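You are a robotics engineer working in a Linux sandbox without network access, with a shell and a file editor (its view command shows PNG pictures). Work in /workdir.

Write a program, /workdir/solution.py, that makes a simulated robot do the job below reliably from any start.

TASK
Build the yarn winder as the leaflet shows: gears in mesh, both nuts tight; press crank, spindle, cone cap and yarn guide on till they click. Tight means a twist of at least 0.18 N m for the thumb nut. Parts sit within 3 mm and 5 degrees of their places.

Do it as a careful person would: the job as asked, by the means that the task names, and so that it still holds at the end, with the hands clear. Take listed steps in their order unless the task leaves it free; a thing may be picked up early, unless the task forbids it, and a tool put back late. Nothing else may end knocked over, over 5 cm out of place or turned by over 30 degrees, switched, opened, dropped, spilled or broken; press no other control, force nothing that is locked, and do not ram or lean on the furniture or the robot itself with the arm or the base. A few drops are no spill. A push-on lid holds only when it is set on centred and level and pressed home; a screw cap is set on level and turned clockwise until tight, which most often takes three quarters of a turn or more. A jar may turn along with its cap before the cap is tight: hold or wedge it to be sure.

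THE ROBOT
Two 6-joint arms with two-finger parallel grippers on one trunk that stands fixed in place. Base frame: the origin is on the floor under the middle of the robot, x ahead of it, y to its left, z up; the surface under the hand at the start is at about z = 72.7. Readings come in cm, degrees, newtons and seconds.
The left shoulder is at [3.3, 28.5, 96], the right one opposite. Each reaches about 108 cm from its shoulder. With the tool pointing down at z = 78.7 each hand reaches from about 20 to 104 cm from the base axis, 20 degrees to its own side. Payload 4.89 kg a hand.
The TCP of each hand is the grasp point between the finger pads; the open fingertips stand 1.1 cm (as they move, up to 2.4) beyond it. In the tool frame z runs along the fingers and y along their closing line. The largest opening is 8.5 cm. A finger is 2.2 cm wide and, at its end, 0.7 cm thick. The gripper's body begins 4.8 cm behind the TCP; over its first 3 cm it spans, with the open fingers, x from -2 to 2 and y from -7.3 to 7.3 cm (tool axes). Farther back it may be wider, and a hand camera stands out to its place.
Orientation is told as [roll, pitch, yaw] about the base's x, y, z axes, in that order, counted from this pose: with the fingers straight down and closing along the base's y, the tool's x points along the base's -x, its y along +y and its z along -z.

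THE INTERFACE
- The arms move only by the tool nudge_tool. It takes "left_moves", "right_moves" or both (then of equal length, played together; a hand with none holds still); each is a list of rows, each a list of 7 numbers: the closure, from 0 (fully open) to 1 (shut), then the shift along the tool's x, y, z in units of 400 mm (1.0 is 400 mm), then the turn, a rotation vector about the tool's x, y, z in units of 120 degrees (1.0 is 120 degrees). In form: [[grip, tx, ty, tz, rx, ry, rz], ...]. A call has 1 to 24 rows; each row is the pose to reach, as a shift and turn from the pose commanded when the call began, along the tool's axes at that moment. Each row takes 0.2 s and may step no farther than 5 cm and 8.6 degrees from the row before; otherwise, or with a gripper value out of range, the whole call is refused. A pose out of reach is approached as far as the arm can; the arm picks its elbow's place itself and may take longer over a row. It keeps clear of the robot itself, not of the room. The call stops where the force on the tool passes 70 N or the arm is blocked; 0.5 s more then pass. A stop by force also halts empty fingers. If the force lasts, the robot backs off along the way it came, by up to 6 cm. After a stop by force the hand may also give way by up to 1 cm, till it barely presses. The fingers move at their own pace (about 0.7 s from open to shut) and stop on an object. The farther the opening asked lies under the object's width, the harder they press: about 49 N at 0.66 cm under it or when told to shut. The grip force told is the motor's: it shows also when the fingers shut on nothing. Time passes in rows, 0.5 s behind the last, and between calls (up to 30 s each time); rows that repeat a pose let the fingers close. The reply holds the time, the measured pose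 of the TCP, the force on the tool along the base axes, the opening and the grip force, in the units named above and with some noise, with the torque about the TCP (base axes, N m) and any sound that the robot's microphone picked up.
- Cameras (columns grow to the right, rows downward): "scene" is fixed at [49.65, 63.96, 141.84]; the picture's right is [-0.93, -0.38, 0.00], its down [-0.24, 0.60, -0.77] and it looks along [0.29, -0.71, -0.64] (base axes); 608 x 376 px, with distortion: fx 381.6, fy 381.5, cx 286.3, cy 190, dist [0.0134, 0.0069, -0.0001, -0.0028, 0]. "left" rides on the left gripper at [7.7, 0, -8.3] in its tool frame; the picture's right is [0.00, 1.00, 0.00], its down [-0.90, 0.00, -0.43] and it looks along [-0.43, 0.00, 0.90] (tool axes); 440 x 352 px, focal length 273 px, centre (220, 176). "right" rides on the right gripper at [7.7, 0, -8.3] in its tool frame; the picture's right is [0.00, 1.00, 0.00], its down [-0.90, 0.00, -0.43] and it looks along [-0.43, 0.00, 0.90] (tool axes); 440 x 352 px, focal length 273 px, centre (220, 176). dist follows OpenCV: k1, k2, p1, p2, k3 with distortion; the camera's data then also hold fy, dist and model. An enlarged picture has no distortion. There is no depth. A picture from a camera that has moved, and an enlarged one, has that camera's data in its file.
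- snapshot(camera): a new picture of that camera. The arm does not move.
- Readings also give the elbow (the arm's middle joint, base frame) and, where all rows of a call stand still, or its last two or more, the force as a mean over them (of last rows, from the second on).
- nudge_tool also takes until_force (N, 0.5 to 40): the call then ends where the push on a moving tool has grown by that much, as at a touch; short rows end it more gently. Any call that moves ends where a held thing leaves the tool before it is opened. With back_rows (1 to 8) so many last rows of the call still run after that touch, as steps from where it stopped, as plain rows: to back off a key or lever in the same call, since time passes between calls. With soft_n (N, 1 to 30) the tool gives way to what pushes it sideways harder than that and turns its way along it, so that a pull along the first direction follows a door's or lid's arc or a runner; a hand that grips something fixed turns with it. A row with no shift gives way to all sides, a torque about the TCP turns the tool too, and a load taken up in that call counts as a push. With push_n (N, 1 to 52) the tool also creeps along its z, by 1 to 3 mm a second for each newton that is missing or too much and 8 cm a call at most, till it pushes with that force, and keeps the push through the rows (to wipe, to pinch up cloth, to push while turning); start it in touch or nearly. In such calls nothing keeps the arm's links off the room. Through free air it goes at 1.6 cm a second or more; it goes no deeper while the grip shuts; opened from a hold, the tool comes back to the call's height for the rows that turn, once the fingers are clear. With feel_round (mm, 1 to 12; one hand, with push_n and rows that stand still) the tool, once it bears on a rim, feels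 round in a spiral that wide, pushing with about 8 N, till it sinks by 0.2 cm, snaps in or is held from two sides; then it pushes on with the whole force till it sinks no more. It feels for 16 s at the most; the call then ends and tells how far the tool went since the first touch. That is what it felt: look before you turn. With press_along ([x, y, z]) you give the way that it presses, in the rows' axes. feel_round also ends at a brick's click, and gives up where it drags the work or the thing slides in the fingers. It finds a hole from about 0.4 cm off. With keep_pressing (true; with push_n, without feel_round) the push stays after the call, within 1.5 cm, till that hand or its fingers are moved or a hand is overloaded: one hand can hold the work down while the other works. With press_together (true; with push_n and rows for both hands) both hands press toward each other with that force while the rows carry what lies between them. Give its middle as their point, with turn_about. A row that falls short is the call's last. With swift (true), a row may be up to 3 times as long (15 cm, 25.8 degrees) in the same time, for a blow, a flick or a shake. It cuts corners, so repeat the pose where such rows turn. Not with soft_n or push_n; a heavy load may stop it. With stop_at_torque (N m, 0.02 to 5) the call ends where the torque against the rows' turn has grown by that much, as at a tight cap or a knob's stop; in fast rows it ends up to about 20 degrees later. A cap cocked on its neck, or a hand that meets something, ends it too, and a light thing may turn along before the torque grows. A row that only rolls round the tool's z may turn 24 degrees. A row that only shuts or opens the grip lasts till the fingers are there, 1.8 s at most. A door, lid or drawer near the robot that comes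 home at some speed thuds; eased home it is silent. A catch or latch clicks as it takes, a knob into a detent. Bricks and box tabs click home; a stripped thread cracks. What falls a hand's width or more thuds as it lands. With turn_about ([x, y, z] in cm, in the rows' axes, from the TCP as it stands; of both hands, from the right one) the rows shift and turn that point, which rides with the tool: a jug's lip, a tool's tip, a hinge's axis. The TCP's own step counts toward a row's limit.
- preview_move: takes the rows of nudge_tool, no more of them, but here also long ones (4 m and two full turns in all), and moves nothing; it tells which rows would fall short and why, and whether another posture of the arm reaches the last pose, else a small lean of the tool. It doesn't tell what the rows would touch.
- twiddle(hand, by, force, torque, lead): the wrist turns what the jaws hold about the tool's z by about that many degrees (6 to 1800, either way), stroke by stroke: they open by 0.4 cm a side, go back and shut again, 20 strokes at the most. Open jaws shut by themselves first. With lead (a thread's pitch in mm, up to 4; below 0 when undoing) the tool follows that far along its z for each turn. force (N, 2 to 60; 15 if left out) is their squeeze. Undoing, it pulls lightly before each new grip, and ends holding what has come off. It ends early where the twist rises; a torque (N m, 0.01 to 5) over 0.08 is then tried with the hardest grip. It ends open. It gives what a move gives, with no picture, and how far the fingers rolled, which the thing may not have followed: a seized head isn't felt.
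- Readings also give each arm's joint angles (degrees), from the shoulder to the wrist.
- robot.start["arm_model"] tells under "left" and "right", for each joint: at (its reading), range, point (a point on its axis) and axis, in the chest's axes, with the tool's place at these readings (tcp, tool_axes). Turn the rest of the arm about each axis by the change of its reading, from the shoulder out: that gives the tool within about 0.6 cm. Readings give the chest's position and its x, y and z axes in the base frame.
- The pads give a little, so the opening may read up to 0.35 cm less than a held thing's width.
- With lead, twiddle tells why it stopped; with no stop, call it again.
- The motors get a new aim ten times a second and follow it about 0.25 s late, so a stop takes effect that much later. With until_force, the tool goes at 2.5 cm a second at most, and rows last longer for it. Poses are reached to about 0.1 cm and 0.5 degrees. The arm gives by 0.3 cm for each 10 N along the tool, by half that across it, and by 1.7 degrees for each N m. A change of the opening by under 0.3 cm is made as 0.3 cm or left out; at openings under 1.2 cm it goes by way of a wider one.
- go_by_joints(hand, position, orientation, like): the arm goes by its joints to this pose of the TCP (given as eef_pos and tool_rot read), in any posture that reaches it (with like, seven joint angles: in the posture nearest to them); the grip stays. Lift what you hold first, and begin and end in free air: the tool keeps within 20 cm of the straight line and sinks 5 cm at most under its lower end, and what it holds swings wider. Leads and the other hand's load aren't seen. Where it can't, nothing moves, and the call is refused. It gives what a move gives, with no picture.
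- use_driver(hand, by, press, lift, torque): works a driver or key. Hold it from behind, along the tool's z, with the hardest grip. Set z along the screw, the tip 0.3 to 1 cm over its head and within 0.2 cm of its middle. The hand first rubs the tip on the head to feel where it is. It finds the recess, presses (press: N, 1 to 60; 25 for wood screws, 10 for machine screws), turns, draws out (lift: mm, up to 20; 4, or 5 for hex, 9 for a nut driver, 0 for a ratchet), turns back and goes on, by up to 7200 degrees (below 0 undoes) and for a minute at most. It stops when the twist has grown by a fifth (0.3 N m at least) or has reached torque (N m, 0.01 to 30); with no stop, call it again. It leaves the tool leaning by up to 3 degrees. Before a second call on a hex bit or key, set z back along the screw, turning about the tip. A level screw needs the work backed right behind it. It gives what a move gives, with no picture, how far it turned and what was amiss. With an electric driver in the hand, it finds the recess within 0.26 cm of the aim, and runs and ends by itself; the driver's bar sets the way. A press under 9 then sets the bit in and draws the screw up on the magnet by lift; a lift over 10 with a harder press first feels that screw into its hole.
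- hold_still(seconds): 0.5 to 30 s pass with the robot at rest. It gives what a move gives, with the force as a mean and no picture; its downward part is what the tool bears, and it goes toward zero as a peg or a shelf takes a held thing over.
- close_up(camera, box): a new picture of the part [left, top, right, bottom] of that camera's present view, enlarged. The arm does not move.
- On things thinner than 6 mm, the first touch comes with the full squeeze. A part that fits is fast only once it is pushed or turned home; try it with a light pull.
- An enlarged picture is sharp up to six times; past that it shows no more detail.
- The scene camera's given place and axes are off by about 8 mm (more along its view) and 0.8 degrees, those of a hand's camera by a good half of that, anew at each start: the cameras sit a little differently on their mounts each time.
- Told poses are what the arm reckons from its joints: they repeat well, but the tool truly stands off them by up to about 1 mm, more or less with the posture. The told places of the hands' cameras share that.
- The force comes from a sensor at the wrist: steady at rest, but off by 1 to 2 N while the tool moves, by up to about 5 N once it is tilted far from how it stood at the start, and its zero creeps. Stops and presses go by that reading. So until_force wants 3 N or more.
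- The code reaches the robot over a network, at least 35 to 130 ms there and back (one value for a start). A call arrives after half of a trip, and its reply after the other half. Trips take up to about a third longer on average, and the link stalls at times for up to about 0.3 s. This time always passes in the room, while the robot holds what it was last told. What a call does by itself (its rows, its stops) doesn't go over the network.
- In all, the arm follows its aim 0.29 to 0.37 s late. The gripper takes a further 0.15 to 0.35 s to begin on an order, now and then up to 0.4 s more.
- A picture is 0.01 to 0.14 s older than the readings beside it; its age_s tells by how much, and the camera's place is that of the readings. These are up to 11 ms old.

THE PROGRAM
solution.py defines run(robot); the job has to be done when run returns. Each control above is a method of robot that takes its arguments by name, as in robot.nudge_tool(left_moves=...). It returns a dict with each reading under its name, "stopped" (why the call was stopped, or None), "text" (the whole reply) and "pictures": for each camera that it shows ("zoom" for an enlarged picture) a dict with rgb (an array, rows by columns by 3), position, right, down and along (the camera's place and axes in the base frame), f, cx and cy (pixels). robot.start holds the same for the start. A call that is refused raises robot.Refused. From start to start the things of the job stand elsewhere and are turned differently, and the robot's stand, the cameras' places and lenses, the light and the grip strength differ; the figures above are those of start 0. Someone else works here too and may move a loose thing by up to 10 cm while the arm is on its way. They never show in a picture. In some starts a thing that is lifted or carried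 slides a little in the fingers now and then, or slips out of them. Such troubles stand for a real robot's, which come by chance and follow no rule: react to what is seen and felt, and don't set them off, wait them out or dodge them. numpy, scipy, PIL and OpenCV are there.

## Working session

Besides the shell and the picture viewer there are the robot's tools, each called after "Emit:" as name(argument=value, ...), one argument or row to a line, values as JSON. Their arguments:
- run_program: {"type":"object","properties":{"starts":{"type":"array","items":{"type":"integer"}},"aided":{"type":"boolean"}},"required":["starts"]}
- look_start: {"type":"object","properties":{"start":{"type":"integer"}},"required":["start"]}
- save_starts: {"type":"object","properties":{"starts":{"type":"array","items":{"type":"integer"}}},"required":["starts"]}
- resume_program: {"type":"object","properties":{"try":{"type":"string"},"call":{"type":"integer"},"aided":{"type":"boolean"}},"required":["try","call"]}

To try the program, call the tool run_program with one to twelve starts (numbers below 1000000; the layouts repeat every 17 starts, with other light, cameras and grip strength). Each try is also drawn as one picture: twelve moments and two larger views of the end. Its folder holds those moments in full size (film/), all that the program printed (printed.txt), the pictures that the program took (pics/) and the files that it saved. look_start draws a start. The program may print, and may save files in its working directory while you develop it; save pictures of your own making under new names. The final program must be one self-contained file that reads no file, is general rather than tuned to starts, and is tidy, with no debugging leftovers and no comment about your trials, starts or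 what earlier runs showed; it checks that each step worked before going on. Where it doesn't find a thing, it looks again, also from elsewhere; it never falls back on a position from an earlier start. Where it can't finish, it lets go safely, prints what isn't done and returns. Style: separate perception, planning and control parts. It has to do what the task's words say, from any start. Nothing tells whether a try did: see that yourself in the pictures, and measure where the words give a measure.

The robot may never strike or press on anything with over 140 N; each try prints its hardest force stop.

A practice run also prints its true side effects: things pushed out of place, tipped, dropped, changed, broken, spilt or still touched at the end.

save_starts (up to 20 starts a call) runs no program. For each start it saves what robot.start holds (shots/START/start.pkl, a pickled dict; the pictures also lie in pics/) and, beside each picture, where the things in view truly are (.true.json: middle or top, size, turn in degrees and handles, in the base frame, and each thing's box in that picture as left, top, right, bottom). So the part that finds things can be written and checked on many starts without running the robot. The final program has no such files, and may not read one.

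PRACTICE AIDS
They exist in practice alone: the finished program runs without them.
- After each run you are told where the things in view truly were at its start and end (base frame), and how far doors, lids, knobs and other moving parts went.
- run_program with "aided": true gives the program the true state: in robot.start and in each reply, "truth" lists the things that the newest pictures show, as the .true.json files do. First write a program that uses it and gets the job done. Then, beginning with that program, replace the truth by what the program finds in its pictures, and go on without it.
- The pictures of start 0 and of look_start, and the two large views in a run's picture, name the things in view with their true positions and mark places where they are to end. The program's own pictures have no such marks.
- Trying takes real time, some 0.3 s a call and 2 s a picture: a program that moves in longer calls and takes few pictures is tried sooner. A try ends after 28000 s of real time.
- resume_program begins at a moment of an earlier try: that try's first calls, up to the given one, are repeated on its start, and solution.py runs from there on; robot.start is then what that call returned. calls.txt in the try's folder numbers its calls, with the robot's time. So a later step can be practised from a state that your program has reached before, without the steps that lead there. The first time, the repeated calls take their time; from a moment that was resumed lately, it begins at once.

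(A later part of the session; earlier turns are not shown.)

Emit:
resume_program(
  try="010_start7",
  call=333,
  aided=true,
)

```text
start 7: the program ran to its end; ended at 695 s after 115 calls; force stops 0; side effects: none; picture: runs/011_start7/film.png
truly, at the start (base frame, cm): large gear middle [86.5, 29.5, 75.7], turned -156.0 degrees; idler gear middle [72.3, 22.4, 73.9], turned -180.0 degrees; small gear middle [87.4, 12.2, 75.7], turned -42.0 degrees; spacer sleeve middle [63.3, -7.4, 73.9], turned -105.0 degrees; spacer sleeve middle [70.1, 14.8, 73.9], turned 156.0 degrees; bridge plate middle [83.2, -3.8, 74.6], turned -93.0 degrees; yarn cone middle [59.6, -40.5, 76.4], turned 151.0 degrees; thumb nut middle [59.6, -23.4, 73.7], turned 25.0 degrees; thumb nut middle [52.5, -4.6, 73.7], turned 122.0 degrees; crank middle [58.2, 12.0, 74.3], turned 48.0 degrees; cone spindle middle [69.5, -24.1, 78.1], turned -93.0 degrees; cone cap middle [74.2, -42.4, 73.8], turned 146.0 degrees; yarn guide middle [80.9, -36.8, 80.2], turned -93.0 degrees; winder base middle [71.7, -3.2, 76.3], turned -93.0 degrees; green project board middle [70.2, -3.1, 73.4], turned -93.0 degrees; red shorts middle [85.5, -62.0, 75.5], its own corners (two of the hem, then the upper outer ends) [[81.0, -60.7, 72.3], [81.2, -73.7, 72.2], [91.6, -74.1, 72.7], [95.0, -59.5, 72.3]], the middle of its top edge [87.1, -69.6, 72.3], 18% lying open
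truly, at the end (base frame, cm): large gear middle [72.1, 2.8, 78.0], turned -156.0 degrees; idler gear middle [71.8, -3.0, 76.2], turned 95.0 degrees; small gear middle [71.5, -6.8, 78.0], turned -151.0 degrees; bridge plate middle [71.9, -1.3, 77.5], turned -93.0 degrees; yarn cone middle [59.9, -35.8, 76.4], turned 153.0 degrees; thumb nut middle [59.6, -23.4, 73.7], turned 25.0 degrees; thumb nut middle [72.3, 8.3, 78.6], turned -32.0 degrees; crank middle [72.2, 4.7, 81.9], turned -93.0 degrees; yarn guide middle [69.9, -24.6, 73.9], turned -4.0 degrees; green project board middle [70.2, -3.1, 73.4], turned -93.0 degrees; winder base middle [71.7, -3.2, 76.3], turned -93.0 degrees
truly, parts that move: small brown carton back wall turns from 90 (shut) to 0 (open) degrees: 178 at the start, 178 to 178 on the way, 178 at the end
 0.03] [] None
   p [ 0.19   0.021 -0.196] [ 0.2  0.3 11.8] [-0.1  -0.13  0.02] [] None
   p [ 0.17   0.021 -0.206] [ 0.4  0.3 13.6] [-0.11 -0.16  0.02] [] None
   p [ 0.17   0.021 -0.216] [ 0.2 -0.1 17.7] [-0.07 -0.11  0.03] [] None
   p [ 0.2    0.021 -0.336] [ 0.5 -0.5 19.6] [-0.07 -0.19  0.02] ['heard: snap'] None
['stopped', 'text', 'time_s', 'chest position', 'chest axes', 'heard', 'truth', 'pictures']
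relax 610.2 [71.51 -6.78 91.55] [-0.7, 1.8, 0.3] F [ 0.9 -0.1 10. ] M [ 0.   -0.26  0.02] op 2.12 38.8 []
   TRUTH [([71.5, -6.8, 89.7], 135.0, 2, {})]
   TRUTH [([71.5, -6.8, 89.7], 135.0, 0, {})]
grip 625.5 [ 80.81 -37.48  80.55] [-0.4, -28.0, 86.8] F [0.8 0.9 1.4] M [-0.22  0.08  0.08] op 1.8 41.9 []
pull 626.8 [ 80.89 -37.4   80.95] [0.2, -27.8, 86.9] F [0.2 0.5 0.2] M [-0.11  0.05  0.04] op 1.8 41.5 []
yarn guide hand 0.7368216201439253 [3.144 0.047 6.495] [ 0.363  0.015 -0.124] [-26.817  -0.297] -4.03794304234604
touch 645.6 [ 71.11 -15.28  82.42] [0.1, -27.8, 90.4] F [0.3 0.8 0.8] M [-0.15  0.02  0.06] op 1.8 41.8 ['stopped in row 6 (right hand): the force on the tool changed by as muc']
   left [0.079 0.003 1.009]
   p [ 0.069 -0.007  1.009] [-0.8  0.7  5. ] [-0.13  0.08  0.06] [] None
   p [ 0.079 -0.017  0.999] [-1.8  0.9  9.7] [-0.1   0.14  0.07] [] None
   p [ 0.079 -0.037  0.999] [-2.8  0.6 13.7] [0.02 0.21 0.08] [] None
   p [ 0.079 -0.007  1.009] [-3.9 -1.8 18.2] [-0.16  0.21  0.06] [] None
   p [ 0.089 -0.077  1.029] [-5.   0.3 22.9] [-0.01  0.29  0.08] [] None
   p [ 0.089 -0.047  1.029] [-5.7 -1.5 27. ] [-0.1   0.34  0.09] [] None
   p [ 0.109 -0.047  1.009] [-6.2 -0.6 31. ] [-0.11  0.37  0.1 ] [] None
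   p [ 0.099 -0.007  0.759] [-6.6 -0.9 30.6] [0.1  0.33 0.08] [] None
   p [ 0.109 -0.047  0.639] [-7.3  0.  31.5] [0.08 0.43 0.1 ] [] None
   p [ 0.109 -0.057  0.409] [-6.1  0.2 30.8] [-0.04  0.31  0.09] [] None
   p [ 0.119 -0.047  0.129] [-5.4  0.1 30.6] [-0.07  0.28  0.1 ] [] None
   p [ 0.099 -0.017 -0.031] [-6.7 -1.1 31.3] [0.   0.29 0.09] [] None
   p [ 0.089 -0.037 -0.041] [-7.2 -0.5 35.4] [0.06 0.34 0.1 ] [] None
   p [ 0.109 -0.017 -0.111] [-7.7 -0.7 38.5] [0.1  0.41 0.11] [] None
   p [ 0.169 -0.067 -0.801] [-4.1 -2.3 28.6] [-0.1   0.28  0.08] [] None
   p [ 0.179 -0.087 -0.811] [-3.7 -1.8 31.1] [-0.01  0.37  0.12] [] None
relax 661.5 [ 71.19 -15.32  80.61] [-0.5, -27.7, 90.7] F [ 0.6 -1.5 11.5] M [-0.23  0.02  0.05] op 1.77 42.1 []
   TRUTH [([71.3, -14.7, 82.1], -80.0, 1, {})]
   TRUTH [([69.9, -24.6, 73.9], -4.0, 90, {})]
```

```bash
cd /workdir; cut -c1-260 runs/011_start7/printed.txt | head -20
```

```text
yarn cone table 0.7814375413453082 [ 0.05   0.032  0.01  -0.001  0.001  0.093]
grip 553.3 [ 59.68 -40.49  80.03] [-0.1, 0.0, 0.0] F [-0.2  0.6  1.1] M [-0.08 -0.04  0.02] op 3.31 31.3 []
lift 555.0 [ 59.68 -40.55  82.04] [0.2, 0.3, 0.0] F [-0.7  0.5 -0.2] M [-0.1  -0.11  0.01] op 3.31 31.1 []
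yarn cone hand 0.7307966470551527 [-0.034 -0.058  6.953] [-0.044 -0.033 -0.046] [0.241 0.327] -0.47848939771339577
over 562.7 [71.49 -6.81 97.35] [0.2, 0.1, 0.4] F [-0.7 -0.3  0.4] M [ 0.03 -0.13  0.02] op 2.81 0.0 []
down 564.4 [71.54 -6.76 96.36] [0.2, 0.1, 0.4] F [-0.1  1.2  0.9] M [-0.18 -0.02  0.03] op 2.81 0.0 []
   left [0.076 0.066 7.406]
down 573.6 [71.51 -6.76 88.65] [0.2, 0.1, 0.4] F [-0.7  0.4  0.8] M [-0.07 -0.11  0.02] op 2.81 0.0 []
   left [ 0.046  0.066 -0.304]
   TRUTH [([59.9, -35.8, 76.4], 153.0, 0, {})]
cone cap table 0.8400256621592718 [-0.01   0.005 -0.002 -0.    -0.002  0.001]
grip 589.1 [ 74.2  -42.47  75.66] [-0.1, 0.2, -0.1] F [-0.4  0.4  0.6] M [-0.07 -0.08  0.03] op 2.2 40.8 []
lift 590.9 [ 74.27 -42.46  77.63] [-0.1, 0.2, -0.1] F [-0.2  0.4 -0.1] M [-0.08 -0.04  0.01] op 2.2 39.7 []
cone cap hand 0.7730266312097881 [-0.269 -0.026  2.868] [-0.22  -0.056  0.236] [ 2.199 -0.546] -0.174976833338438
touch 603.7 [71.36 -6.74 91.72] [-0.8, 1.8, 0.3] F [-0.4  0.7  1.5] M [-0.11 -0.12  0.03] op 2.12 38.9 ['stopped in row 11 (right hand): the force on the tool changed by as mu']
   left [ 0.05   0.051 -0.156]
   p [ 0.07   0.001 -0.166] [0.1 0.8 4.5] [-0.1  -0.13  0.04] [] None
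   p [ 0.11   0.021 -0.186] [0.9 0.9 8.1] [-0.14 -0.1   0.03] [] None
   p [ 0.19   0.021 -0.196] [ 0.2  0.3 11.8] [-0.1  -0.13  0.02] [] None
   p [ 0.17   0.021 -0.206] [ 0.4  0.3 13.6] [-0.11 -0.16  0.02] [] None
```

```bash
cd /workdir && ls -la . src dev runs && cat src/00_head.py src/10_shapes.py
```

```text
.:
total 68
drwxr-xr-x  8 agent agent  4096 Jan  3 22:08 .
drwxr-xr-x 22 root  root   4096 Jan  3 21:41 ..
drwxr-xr-x  2 agent agent  4096 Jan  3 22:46 dev
-rw-r--r--  1 agent agent  1418 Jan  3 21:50 lay.py
drwxr-xr-x  2 agent agent  4096 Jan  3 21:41 pics
drwxr-xr-x 12 agent agent  4096 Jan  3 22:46 runs
drwxr-xr-x 19 agent agent  4096 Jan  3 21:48 shots
-rw-r--r--  1 agent agent 30618 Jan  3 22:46 solution.py
drwxr-xr-x  2 agent agent  4096 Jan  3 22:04 src
drwxr-xr-x  3 agent agent  4096 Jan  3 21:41 start0

dev:
total 48
drwxr-xr-x 2 agent agent 4096 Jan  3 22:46 .
drwxr-xr-x 8 agent agent 4096 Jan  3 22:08 ..
-rw-r--r-- 1 agent agent 2445 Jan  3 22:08 arm0.py
-rw-r--r-- 1 agent agent 5817 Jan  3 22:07 cal7.pkl
-rw-r--r-- 1 agent agent 4711 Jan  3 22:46 exp0.py
-rw-r--r-- 1 agent agent 5603 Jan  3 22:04 geom.py
-rw-r--r-- 1 agent agent 1934 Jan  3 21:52 lib0.py
-rw-r--r-- 1 agent agent  853 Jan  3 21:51 mont.py
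-rw-r--r-- 1 agent agent 1328 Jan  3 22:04 util.py

runs:
total 48
drwxr-xr-x 12 agent agent 4096 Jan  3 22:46 .
drwxr-xr-x  8 agent agent 4096 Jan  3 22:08 ..
drwxr-xr-x  4 agent agent 4096 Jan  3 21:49 002_start0
drwxr-xr-x  3 agent agent 4096 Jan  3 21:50 003_start7
drwxr-xr-x  4 agent agent 4096 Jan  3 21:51 004_start0
drwxr-xr-x  4 agent agent 4096 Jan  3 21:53 005_start0
drwxr-xr-x  4 agent agent 4096 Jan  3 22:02 006_start7
drwxr-xr-x  4 agent agent 4096 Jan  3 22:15 007_start7
drwxr-xr-x  4 agent agent 4096 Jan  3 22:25 008_start7
drwxr-xr-x  4 agent agent 4096 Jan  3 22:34 009_start7
drwxr-xr-x  4 agent agent 4096 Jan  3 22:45 010_start7
drwxr-xr-x  4 agent agent 4096 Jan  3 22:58 011_start7

src:
total 40
drwxr-xr-x 2 agent agent 4096 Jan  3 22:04 .
drwxr-xr-x 8 agent agent 4096 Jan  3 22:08 ..
-rw-r--r-- 1 agent agent 4780 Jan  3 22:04 00_head.py
-rw-r--r-- 1 agent agent 5859 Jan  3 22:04 10_shapes.py
-rw-r--r-- 1 agent agent 2810 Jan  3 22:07 15_parts.py
-rw-r--r-- 1 agent agent 8396 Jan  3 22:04 20_vision.py
"""Builds the yarn winder with two arms.

Lengths are in cm and angles in degrees. A pose is a 4 x 4 matrix. The "winder
frame" lies on the board under the middle of the winder's base: x runs from the
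crank's end to the yarn guide's end, y away from the robot and z up.
"""
import itertools

import cv2
import numpy as np
from scipy.spatial import ConvexHull
from scipy.spatial.transform import Rotation

# ---------------------------------------------------------------------------
# Geometry
# ---------------------------------------------------------------------------

X, Y, Z = np.eye(3)


class Trouble(Exception):
    """A step did not work out."""


def unit(v):
    v = np.asarray(v, float)
    return v / np.maximum(np.linalg.norm(v, axis=-1, keepdims=True), 1e-9)


def length(v):
    return float(np.linalg.norm(v))


def cross(a, b):
    return np.array([a[1] * b[2] - a[2] * b[1], a[2] * b[0] - a[0] * b[2],
                     a[0] * b[1] - a[1] * b[0]])


def angle_between(a, b):
    return float(np.degrees(np.arctan2(length(cross(a, b)), np.dot(a, b))))


def wrap(angle, period=360.0):
    return (angle + period / 2) % period - period / 2


def bearing(v):
    return float(np.degrees(np.arctan2(v[1], v[0])))


def heading(angle):
    return np.array([np.cos(np.radians(angle)), np.sin(np.radians(angle)), 0.0])


def turn(axis, angle):
    """The rotation by `angle` about `axis`."""
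    x, y, z = np.asarray(axis, float) / max(length(axis), 1e-12)
    k = np.array([[0, -z, y], [z, 0, -x], [-y, x, 0]])
    a = np.radians(angle)
    return np.eye(3) + np.sin(a) * k + (1 - np.cos(a)) * k @ k


def swing(a, b):
    """The shortest rotation that takes direction a to direction b."""
    axis = cross(a, b)
    if length(axis) < 1e-9:
        axis = cross(a, X if abs(a[0]) < 0.9 else Y)
    return turn(axis, angle_between(a, b))


def pose(place=(0, 0, 0), axes=None):
    result = np.eye(4)
    result[:3, 3] = place
    if axes is not None:
        result[:3, :3] = axes
    return result


def inverse(frame):
    axes = frame[:3, :3].T
    return pose(-axes @ frame[:3, 3], axes)


def carry(frame, points):
    """Points given in `frame`, told in the frame's parent."""
    return np.asarray(points, float) @ frame[:3, :3].T + frame[:3, 3]


def shifted(frame, shift):
    return pose(frame[:3, 3] + shift, frame[:3, :3])


def turned_about(frame, point, rotation):
    return pose(point + rotation @ (frame[:3, 3] - point), rotation @ frame[:3, :3])


def small_motion(step):
    """The pose for a shift (first three) and a rotation vector in radians."""
    return pose(step[:3], Rotation.from_rotvec(step[3:]).as_matrix())


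def motion_of(frame):
    return np.r_[frame[:3, 3], Rotation.from_matrix(frame[:3, :3]).as_rotvec()]


# ---------------------------------------------------------------------------
# The arms' build
# ---------------------------------------------------------------------------

SHOULDER = {"left": np.array([6.0, 42.0, 96.0]), "right": np.array([6.0, -42.0, 96.0])}
WRIST_SIDESTEP = {"left": -13.4, "right": 13.4}
ARM_LENGTH = 81.7
WRIST_LINK = 10.0
TOOL_LENGTH = 24.2
ROLL_LIMIT = 168.0
FULL_OPENING = 8.5
CAMERA_MOUNT = pose([7.66, 0, -8.3], turn(Y, -25.48) @ turn(Z, 90))
FOCAL, PICTURE_SIZE = 273.4, np.array([440, 352])


def wrist_link(side, place, along):
    """For a TCP place and tool direction: the wrist's centre, the direction of the
    link that leads to it, and how far the arm has to stretch."""
    centre = place - TOOL_LENGTH * along
    offset = centre - SHOULDER[side]
    sidestep = WRIST_SIDESTEP[side]
    slant = np.degrees(np.arcsin(np.clip(sidestep / length(offset[:2]), -1, 1)))
    across = heading(bearing(offset) - slant + 90)
    link = cross(along, across)
    link /= max(length(link), 1e-9)
    return centre, link, length(offset - WRIST_LINK * link - sidestep * across)


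def posture(side, tool):
    """The reach that is left at a tool pose, and the angle of the last joint."""
    along = tool[:3, 2]
    _, link, stretch = wrist_link(side, tool[:3, 3], along)
    roll = np.arctan2(cross(-link, tool[:3, 0]) @ along, -link @ tool[:3, 0])
    return min(ARM_LENGTH - stretch, stretch - 22), float(np.degrees(roll))


def tool_pose(side, place, along, roll):
    _, link, _ = wrist_link(side, place, along)
    x = turn(along, roll) @ -link
    return pose(place, np.column_stack([x, cross(along, x), along]))


def reachable(side, tool, spare=0.8):
    reach, roll = posture(side, tool)
    return reach > spare and abs(roll) < ROLL_LIMIT


def downward(yaw, lean=0.0):
    """Tool axes: fingers down, camera looking toward `yaw`; a positive lean tips
    the fingers that way too, which lowers the camera."""
    return turn(Z, yaw) @ turn(Y, -lean) @ np.diag([-1.0, 1.0, -1.0])


# ---------------------------------------------------------------------------
# Shapes
# ---------------------------------------------------------------------------

def circle(radius, height, count, at=(0, 0)):
    angles = np.linspace(0, 2 * np.pi, count, endpoint=False)
    return np.column_stack([at[0] + radius * np.cos(angles), at[1] + radius * np.sin(angles),
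                            np.full(count, float(height))])


class Shape:
    """A rigid thing, made of convex solids, with the edges that a picture shows."""

    def __init__(self, spacing=0.15):
        self.spacing = spacing
        self.solids, self.faces, self.paints, self.mantles = [], [], [], []
        self.points, self.tangents = [], []

    def solid(self, corners, paint):
        self.solids.append(corners)
        self.faces.append(np.unique(ConvexHull(corners).equations.round(5), axis=0))
        self.paints.append(paint)
        return self

    def line(self, start, end):
        start, end = np.array(start, float), np.array(end, float)
        count = max(1, round(length(end - start) / self.spacing))
        self.points.append(start + np.outer((np.arange(count) + 0.5) / count, end - start))
        self.tangents.append(np.tile(unit(end - start), (count, 1)))
        return self

    def ring(self, radius, height, at=(0, 0)):
        count = max(20, round(2 * np.pi * radius / self.spacing))
        self.points.append(circle(radius, height, count, at))
        self.tangents.append(circle(1, 0, count) @ turn(Z, 90).T)
        return self

    def lathe(self, profile, paint, at=(0, 0), smooth=()):
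        """A turned solid from (radius, height) pairs; those in `smooth` show no edge."""
        self.solid(np.vstack([circle(r, h, 24, at) for r, h in profile]), paint)
        for index, (r, h) in enumerate(profile):
            if index not in smooth:
                self.ring(r, h, at)
        for (r0, h0), (r1, h1) in zip(profile, profile[1:]):
            count = int((h1 - h0) / self.spacing)
            for t in (np.arange(count) + 0.5) / max(count, 1):
                self.mantles.append([*at, h0 + t * (h1 - h0), r0 + t * (r1 - r0),
                                     (r1 - r0) / (h1 - h0)])
        return self

    def box(self, low, high, paint, edges=True):
        corners = np.array(list(itertools.product(*zip(low, high))), float)
        for a, b in itertools.combinations(corners if edges else [], 2):
            if np.count_nonzero(a - b) == 1:
                self.line(a, b)
        return self.solid(corners, paint)

    def teeth(self, count, flank, height, paint):
        """A ring of teeth; `flank` holds (radius, half width) pairs from root to tip."""
        outline = [(r, -w) for r, w in flank] + [(r, w) for r, w in flank[::-1]]
        for index in range(count):
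            spin = turn(Z, 360 * index / count)
            rims = [np.array([[x, y, h] for x, y in outline]) @ spin.T for h in (0, height)]
            self.solid(np.vstack(rims), paint)
            for rim in rims:
                for a, b in zip(rim, rim[1:]):
                    self.line(a, b)
        return self

    def hides(self, points, eye, skin=-0.012):
        """Which of the points lie behind the shape, seen from `eye`."""
        hidden = np.zeros(len(points), bool)
        for faces in self.faces:
            rest = np.flatnonzero(~hidden)
            room = skin - points[rest] @ faces[:, :3].T - faces[:, 3]
            rate = (eye - points[rest]) @ faces[:, :3].T + 1e-12
            crossing = room / rate
            enters = np.where(rate < 0, crossing, 0).max(axis=1, initial=0)
            leaves = np.where(rate > 0, crossing, 1).min(axis=1, initial=1)
            hidden[rest] = enters < leaves
        return hidden

    def edges_from(self, eye):
        """Points on the creases and contours that show from `eye`, with their directions."""
        points, tangents = list(self.points), list(self.tangents)
        if self.mantles:
            mantles = np.array(self.mantles)
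            centre, radius, slope = mantles[:, :3], mantles[:, 3], mantles[:, 4]
            away = eye - centre
            cosine = (radius + slope * away[:, 2]) / (np.hypot(away[:, 0], away[:, 1]) + 1e-9)
            shows = np.abs(cosine) < 1
            for side in (-1, 1):
                angle = np.arctan2(away[:, 1], away[:, 0]) + side * np.arccos(cosine.clip(-1, 1))
                out = np.column_stack([np.cos(angle), np.sin(angle), 0 * angle])
                points.append((centre + radius[:, None] * out)[shows])
                tangents.append(unit(slope[:, None] * out + Z)[shows])
        points, tangents = np.vstack(points), np.vstack(tangents)
        shows = ~self.hides(points, eye)
        return points[shows], tangents[shows]

    def distance(self, points):
        """A lower bound of how far each point is from the shape; negative inside."""
        return np.min([(points @ faces[:, :3].T + faces[:, 3]).max(axis=1)
                       for faces in self.faces], axis=0)

    @property
    def corners(self):
        return np.vstack(self.solids)


def fingertip(opening):
    """How far the fingertips stand beyond the TCP at an opening."""
    return float(np.interp(opening, [0, 1.7, 3.4, 5.1, 6.8, 8.5],
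                           [2.42, 2.38, 2.25, 2.0, 1.62, 1.1]))


def hand_shape(opening):
    """The fingers at an opening, in the tool's frame; only the pads' ends have edges."""
    shape, tip, inner = Shape(0.08), fingertip(opening), opening / 2
    for side in (-1, 1):
        shape.box([-1.1, side * inner, tip - 3.8], [1.1, side * (inner + 0.7), tip], None, False)
        shape.box([-0.8, side * inner, tip - 4.5], [0.8, side * (inner + 1.5), tip - 0.9],
                  None, False)
        shape.box([-1.9, side * inner, -5.0], [1.9, side * 7.3, tip - 3.3], None, False)
    return shape
```

```bash
cd /workdir && cat src/15_parts.py src/20_vision.py
```

```text
# ---------------------------------------------------------------------------
# The kit
# ---------------------------------------------------------------------------

DECK = 2.4
STUDS = (-11.5, 7.8)
LARGE_AXLE, IDLER_AXLE, SMALL_AXLE, GUIDE_SOCKET = -5.99, -0.19, 3.61, 11.8


def gear_shape(count, height, paint):
    tip, root = count / 8 + 0.23, count / 8 - 0.28
    flank = [(root, 0.19), (tip - 0.22, 0.165), (tip, 0.06)]
    shape = Shape(0.2).lathe([(root, 0), (root, 1.2)], paint, smooth=(0, 1))
    shape.lathe([(1.1, 1.2), (1.1, height - 0.15), (0.95, height)], paint, smooth=(1,))
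    return shape.teeth(count, flank, 1.2, paint).ring(0.425, height).ring(0.425, 0)


def base_shape():
    shape = Shape(0.25).box([-13.8, -5.5, 0.4], [13.8, 5.5, DECK], None, edges=False)
    rim = [(-13.8, -5.5, DECK), (13.8, -5.5, DECK), (13.8, 5.5, DECK), (-13.8, 5.5, DECK)]
    for start, end in zip(rim, rim[1:] + rim[:1]):
        shape.line(start, end)
    for x, top in ((STUDS[0], 6.4), (LARGE_AXLE, 6.6), (IDLER_AXLE, 5.5), (SMALL_AXLE, 6.6),
                   (STUDS[1], 6.4)):
        shape.lathe([(0.4, DECK), (0.4, top - 0.15), (0.3, top)], None, (x, 0), smooth=(0, 1))
    return shape.ring(0.545, DECK, (GUIDE_SOCKET, 0))


def plate_shape():
    shape = Shape(0.25).box([-11.1, -2, 0], [11.1, 2, 0.8], "wood")
    middle = np.mean(STUDS)
    for x, radius in ((STUDS[0], 0.47), (LARGE_AXLE, 1.19), (IDLER_AXLE, 0.49), (SMALL_AXLE, 1.19),
                      (STUDS[1], 0.47)):
        shape.ring(radius, 0.8, (x - middle, 0)).ring(radius, 0, (x - middle, 0))
    return shape


SH = {
 'base': base_shape(), 'plate': plate_shape(),
 'large gear': gear_shape(28, 5.35, 'red'),
 'small gear': gear_shape(12, 5.35, 'blue'),
 'idler gear': gear_shape(18, 1.7, 'yellow'),
 'spacer sleeve': Shape(0.1).lathe([(0.85,0),(0.895,0.05),(0.895,1.75),(0.85,1.8)],'black',smooth=(1,)).ring(0.44,1.8).ring(0.44,0),
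 'thumb nut': Shape(0.12).lathe([(0.8,0),(0.8,0.4)],'brass').lathe([(1.39,0.4),(1.47,0.48),(1.47,1.32),(1.39,1.4)],'brass',smooth=(1,2)).ring(0.43,1.4).ring(0.43,0),
 'cone cap': Shape(0.1).lathe([(1.1,0),(1.1,1.3),(0.98,1.6)],'orange',smooth=(1,)).ring(0.53,0),
 'yarn cone': Shape().lathe([(2.2,0),(1.45,6.8)],'purple').ring(0.55,6.8).ring(0.55,0),
 'cone spindle': Shape().lathe([(1.6,0),(1.6,1.6)],'white').lathe([(2.8,1.6),(2.8,2.2)],'white').lathe([(0.5,2.2),(0.5,10.0),(0.4,10.2)],'white',smooth=(1,)).ring(1.22,0),
 'crank': Shape().lathe([(1.55,0),(1.6,0.08),(1.6,1.77),(1.53,1.85)],'black',smooth=(1,2)).ring(1.22,0).box([-5.47,-0.75,0.07],[-1.4,0.75,0.9],'black').lathe([(0.6,0.9),(0.95,1.65),(0.95,3.6),(0.61,4.24)],'wood',(-4.5,0),smooth=(1,2)),
 'yarn guide': Shape().lathe([(0.9,1.2),(0.9,7.5),(0.5,8.1)],'wood',smooth=(1,)).lathe([(0.15,8.1),(0.15,11.3)],None,smooth=(0,1)),
}


# ---------------------------------------------------------------------------
# Perception: pictures and edge fitting
# ---------------------------------------------------------------------------

class View:
    """A picture with its camera, and the things known to stand in its way."""

    def __init__(self, picture, correction=None, screens=()):
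        self.rgb = np.asarray(picture["rgb"])
        axes = np.column_stack([picture["right"], picture["down"], picture["along"]])
        self.told = pose(picture["position"], Rotation.from_matrix(axes).as_matrix())
        self.camera = self.told if correction is None else self.told @ correction
        self.focal = picture["f"]
        self.centre = np.array([picture["cx"], picture["cy"]], float) - 0.5
        self.size = np.array(self.rgb.shape[1::-1])
        self.screens = list(screens)
        self.soft = cv2.GaussianBlur(self.rgb.astype(np.float32), (0, 0), 1.0)

    @property
    def eye(self):
        return self.camera[:3, 3]

    def project(self, points):
        local = (np.asarray(points) - self.eye) @ self.camera[:3, :3]
        return self.focal * local[..., :2] / np.maximum(local[..., 2:], 0.5) + self.centre

    def rays(self, pixels):
        flat = (np.asarray(pixels, float) - self.centre) / self.focal
        return unit(np.concatenate([flat, np.ones_like(flat[..., :1])], -1)) @ self.camera[:3, :3].T

    def on_level(self, pixels, height):
        rays = self.rays(pixels)
        return self.eye + rays * (height - self.eye[2]) / np.minimum(rays[..., 2:], -0.05)

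    def scale_at(self, point):
        """Pixels to a cm."""
        return self.focal / max((point - self.eye) @ self.camera[:3, 2], 1.0)

    def frames(self, pixels, margin=2):
        return np.all((pixels >= margin) & (pixels < self.size - 1 - margin), axis=-1)

    def sample(self, pixels):
        pixels = pixels.astype(np.float32)
        return cv2.remap(self.soft, pixels[..., 0], pixels[..., 1], cv2.INTER_LINEAR,
                         borderMode=cv2.BORDER_REPLICATE)

    def outline(self, shape, frame):
        """The shape's edge points that show: own coordinates, pixels and normals."""
        own, tangents = shape.edges_from(carry(inverse(frame), self.eye))
        points = carry(frame, own)
        pixels = self.project(points)
        along = self.project(carry(frame, own + 0.01 * tangents)) - pixels
        shows = self.frames(pixels)
        for screen, place in self.screens:
            back = inverse(place)
            shows[shows] = ~screen.hides(carry(back, points[shows]), carry(back, self.eye), 0.03)
        return own[shows], pixels[shows], unit(along[shows][:, ::-1] * [1, -1])

    def edges_near(self, pixels, normals, reach):
        """The strongest steps in colour along each normal: their offsets and strengths."""
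        offsets = np.arange(-reach - 2, reach + 3)
        track = pixels[:, None] + offsets[:, None] * normals[:, None]
        aside = (normals[:, ::-1] * [1.2, -1.2])[:, None]
        colour = (self.sample(track - aside) + self.sample(track + aside)) / 2
        step = np.linalg.norm(colour[:, 2:] - colour[:, :-2], axis=2)
        before, here, after = step[:, :-2], step[:, 1:-1], step[:, 2:]
        peak = (here > before) & (here >= after)
        place = offsets[2:-2] + 0.5 * (before - after) / np.minimum(before - 2 * here + after, -1e-6)
        faint = 5 + 0.06 * colour[:, 2:-2].mean(axis=2)
        strength = peak * here ** 2 / (here ** 2 + faint ** 2)
        best = np.argsort(-strength, axis=1)[:, :6]
        strength = np.take_along_axis(strength, best, 1)
        return np.where(strength > 0, np.take_along_axis(place, best, 1), 0), strength

    def best_shift(self, pixels, normals, reach):
        """The shift in pixels, up to `reach`, that lays the most points on edges."""
        stride = max(1, int(np.ceil(reach / 22)))
        blurred = cv2.GaussianBlur(self.soft, (0, 0), 0.5 * stride)
        dx, dy = (cv2.Sobel(blurred, cv2.CV_32F, a, 1 - a) * np.sqrt(stride) / 4 for a in (1, 0))
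        pad = reach + stride + 1
        tensor = np.pad(np.dstack([(dx * dx).sum(2), 2 * (dx * dy).sum(2), (dy * dy).sum(2)]),
                        ((pad, pad), (pad, pad), (0, 0)))
        pick = np.linspace(0, len(pixels) - 1, min(len(pixels), 300)).astype(int)
        (u, v), (nx, ny) = pixels[pick].round().astype(int).T + pad, normals[pick].T
        score = 0
        for a, b, mix in zip(u, v, np.column_stack([nx * nx, nx * ny, ny * ny])):
            energy = tensor[b - reach:b + reach + 1:stride, a - reach:a + reach + 1:stride] @ mix
            score = score + energy / (energy + 300)
        row, column = np.unravel_index(np.argmax(score), score.shape)
        return np.array([column, row]) * stride - reach


def pixel_rates(view, frame, own, normals):
    """How fast edge points move along their normals with a small motion of their frame."""
    to_camera = inverse(view.camera) @ frame
    local = carry(to_camera, own)
    depth = local[:, 2:]
    push = np.hstack([normals, -(normals * local[:, :2]).sum(1, keepdims=True) / depth])
    push = (view.focal / depth * push) @ to_camera[:3, :3]
    return np.hstack([push, np.cross(own, push)])


class Fit:
    """A fitted pose, the share of its edges that was seen, and its information matrix."""

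    def __init__(self, frame, support=0.0, information=None):
        self.frame, self.support, self.information = frame, support, information


def slide_into_place(shape, frame, views, doubt, spread=None):
    """Shifts a pose, by up to `doubt`, to where its outline matches best."""
    spread = np.full(3, doubt) if spread is None else np.array(spread[:3])
    normal, pull = np.diag((0.03 / spread) ** 2), np.zeros(3)
    for view in views:
        own, pixels, normals = view.outline(shape, frame)
        if len(own) < 15:
            continue
        middle = own.mean(axis=0)
        scale = view.scale_at(carry(frame, middle))
        shift = view.best_shift(pixels, normals, int(doubt * scale) + 2)
        rates = pixel_rates(view, frame, np.array([middle, middle]), np.eye(2))[:, :3] / scale
        normal += rates.T @ rates
        pull += rates.T @ shift / scale
    return frame @ pose(np.linalg.solve(normal, pull))


def fit_edges(shape, frame, views, doubt=0.2, spread=(1, 1, 1, 10, 10, 10), anchor=None):
    """Refines a pose so that the shape's edges fall on the pictures' edges.

    `doubt` is how far off an edge may be at first; `spread` tells how far the pose is
    expected from `anchor`, along and about its own axes.
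    """
    anchor = frame if anchor is None else anchor
    prior = np.diag(1 / np.r_[spread[:3], np.radians(spread[3:])] ** 2)
    fit = Fit(frame)
    for width in np.geomspace(doubt, 0.025, 4):
        matches = []
        for view in views:
            own, pixels, normals = view.outline(shape, frame)
            if len(own) >= 10:
                scale = view.scale_at(carry(frame, own.mean(axis=0)))
                blur = max(0.9, 0.6 * width * scale)
                offsets, strength = view.edges_near(pixels, normals, int(2.5 * blur) + 2)
                offsets += (pixels * normals).sum(1, keepdims=True)
                matches.append((view, own, normals, offsets, strength, blur, scale))
        if not matches:
            return fit
        for _ in range(5):
            information, pull, seen = np.zeros((6, 6)), np.zeros(6), []
            for view, own, normals, offsets, strength, blur, scale in matches:
                miss = offsets - (view.project(carry(frame, own)) * normals).sum(1, keepdims=True)
                belief = strength * np.exp(-0.5 * (miss / blur) ** 2)
                belief /= belief.sum(axis=1, keepdims=True) + 0.15
                belief *= min(1, 60 / len(own)) / (0.4 ** 2 + (0.012 * scale) ** 2)
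                rates = pixel_rates(view, frame, own, normals)
                information += rates.T @ (belief.sum(axis=1, keepdims=True) * rates)
                pull += rates.T @ (belief * miss).sum(axis=1)
                near = np.exp(-0.5 * (miss / max(1.2, 0.025 * scale)) ** 2)
                seen.append((strength * near).max(axis=1))
            pull -= prior @ motion_of(inverse(anchor) @ frame)
            frame = frame @ small_motion(np.linalg.solve(information + prior, pull))
        fit = Fit(frame, float(np.concatenate(seen).mean()), information)
    return fit
```

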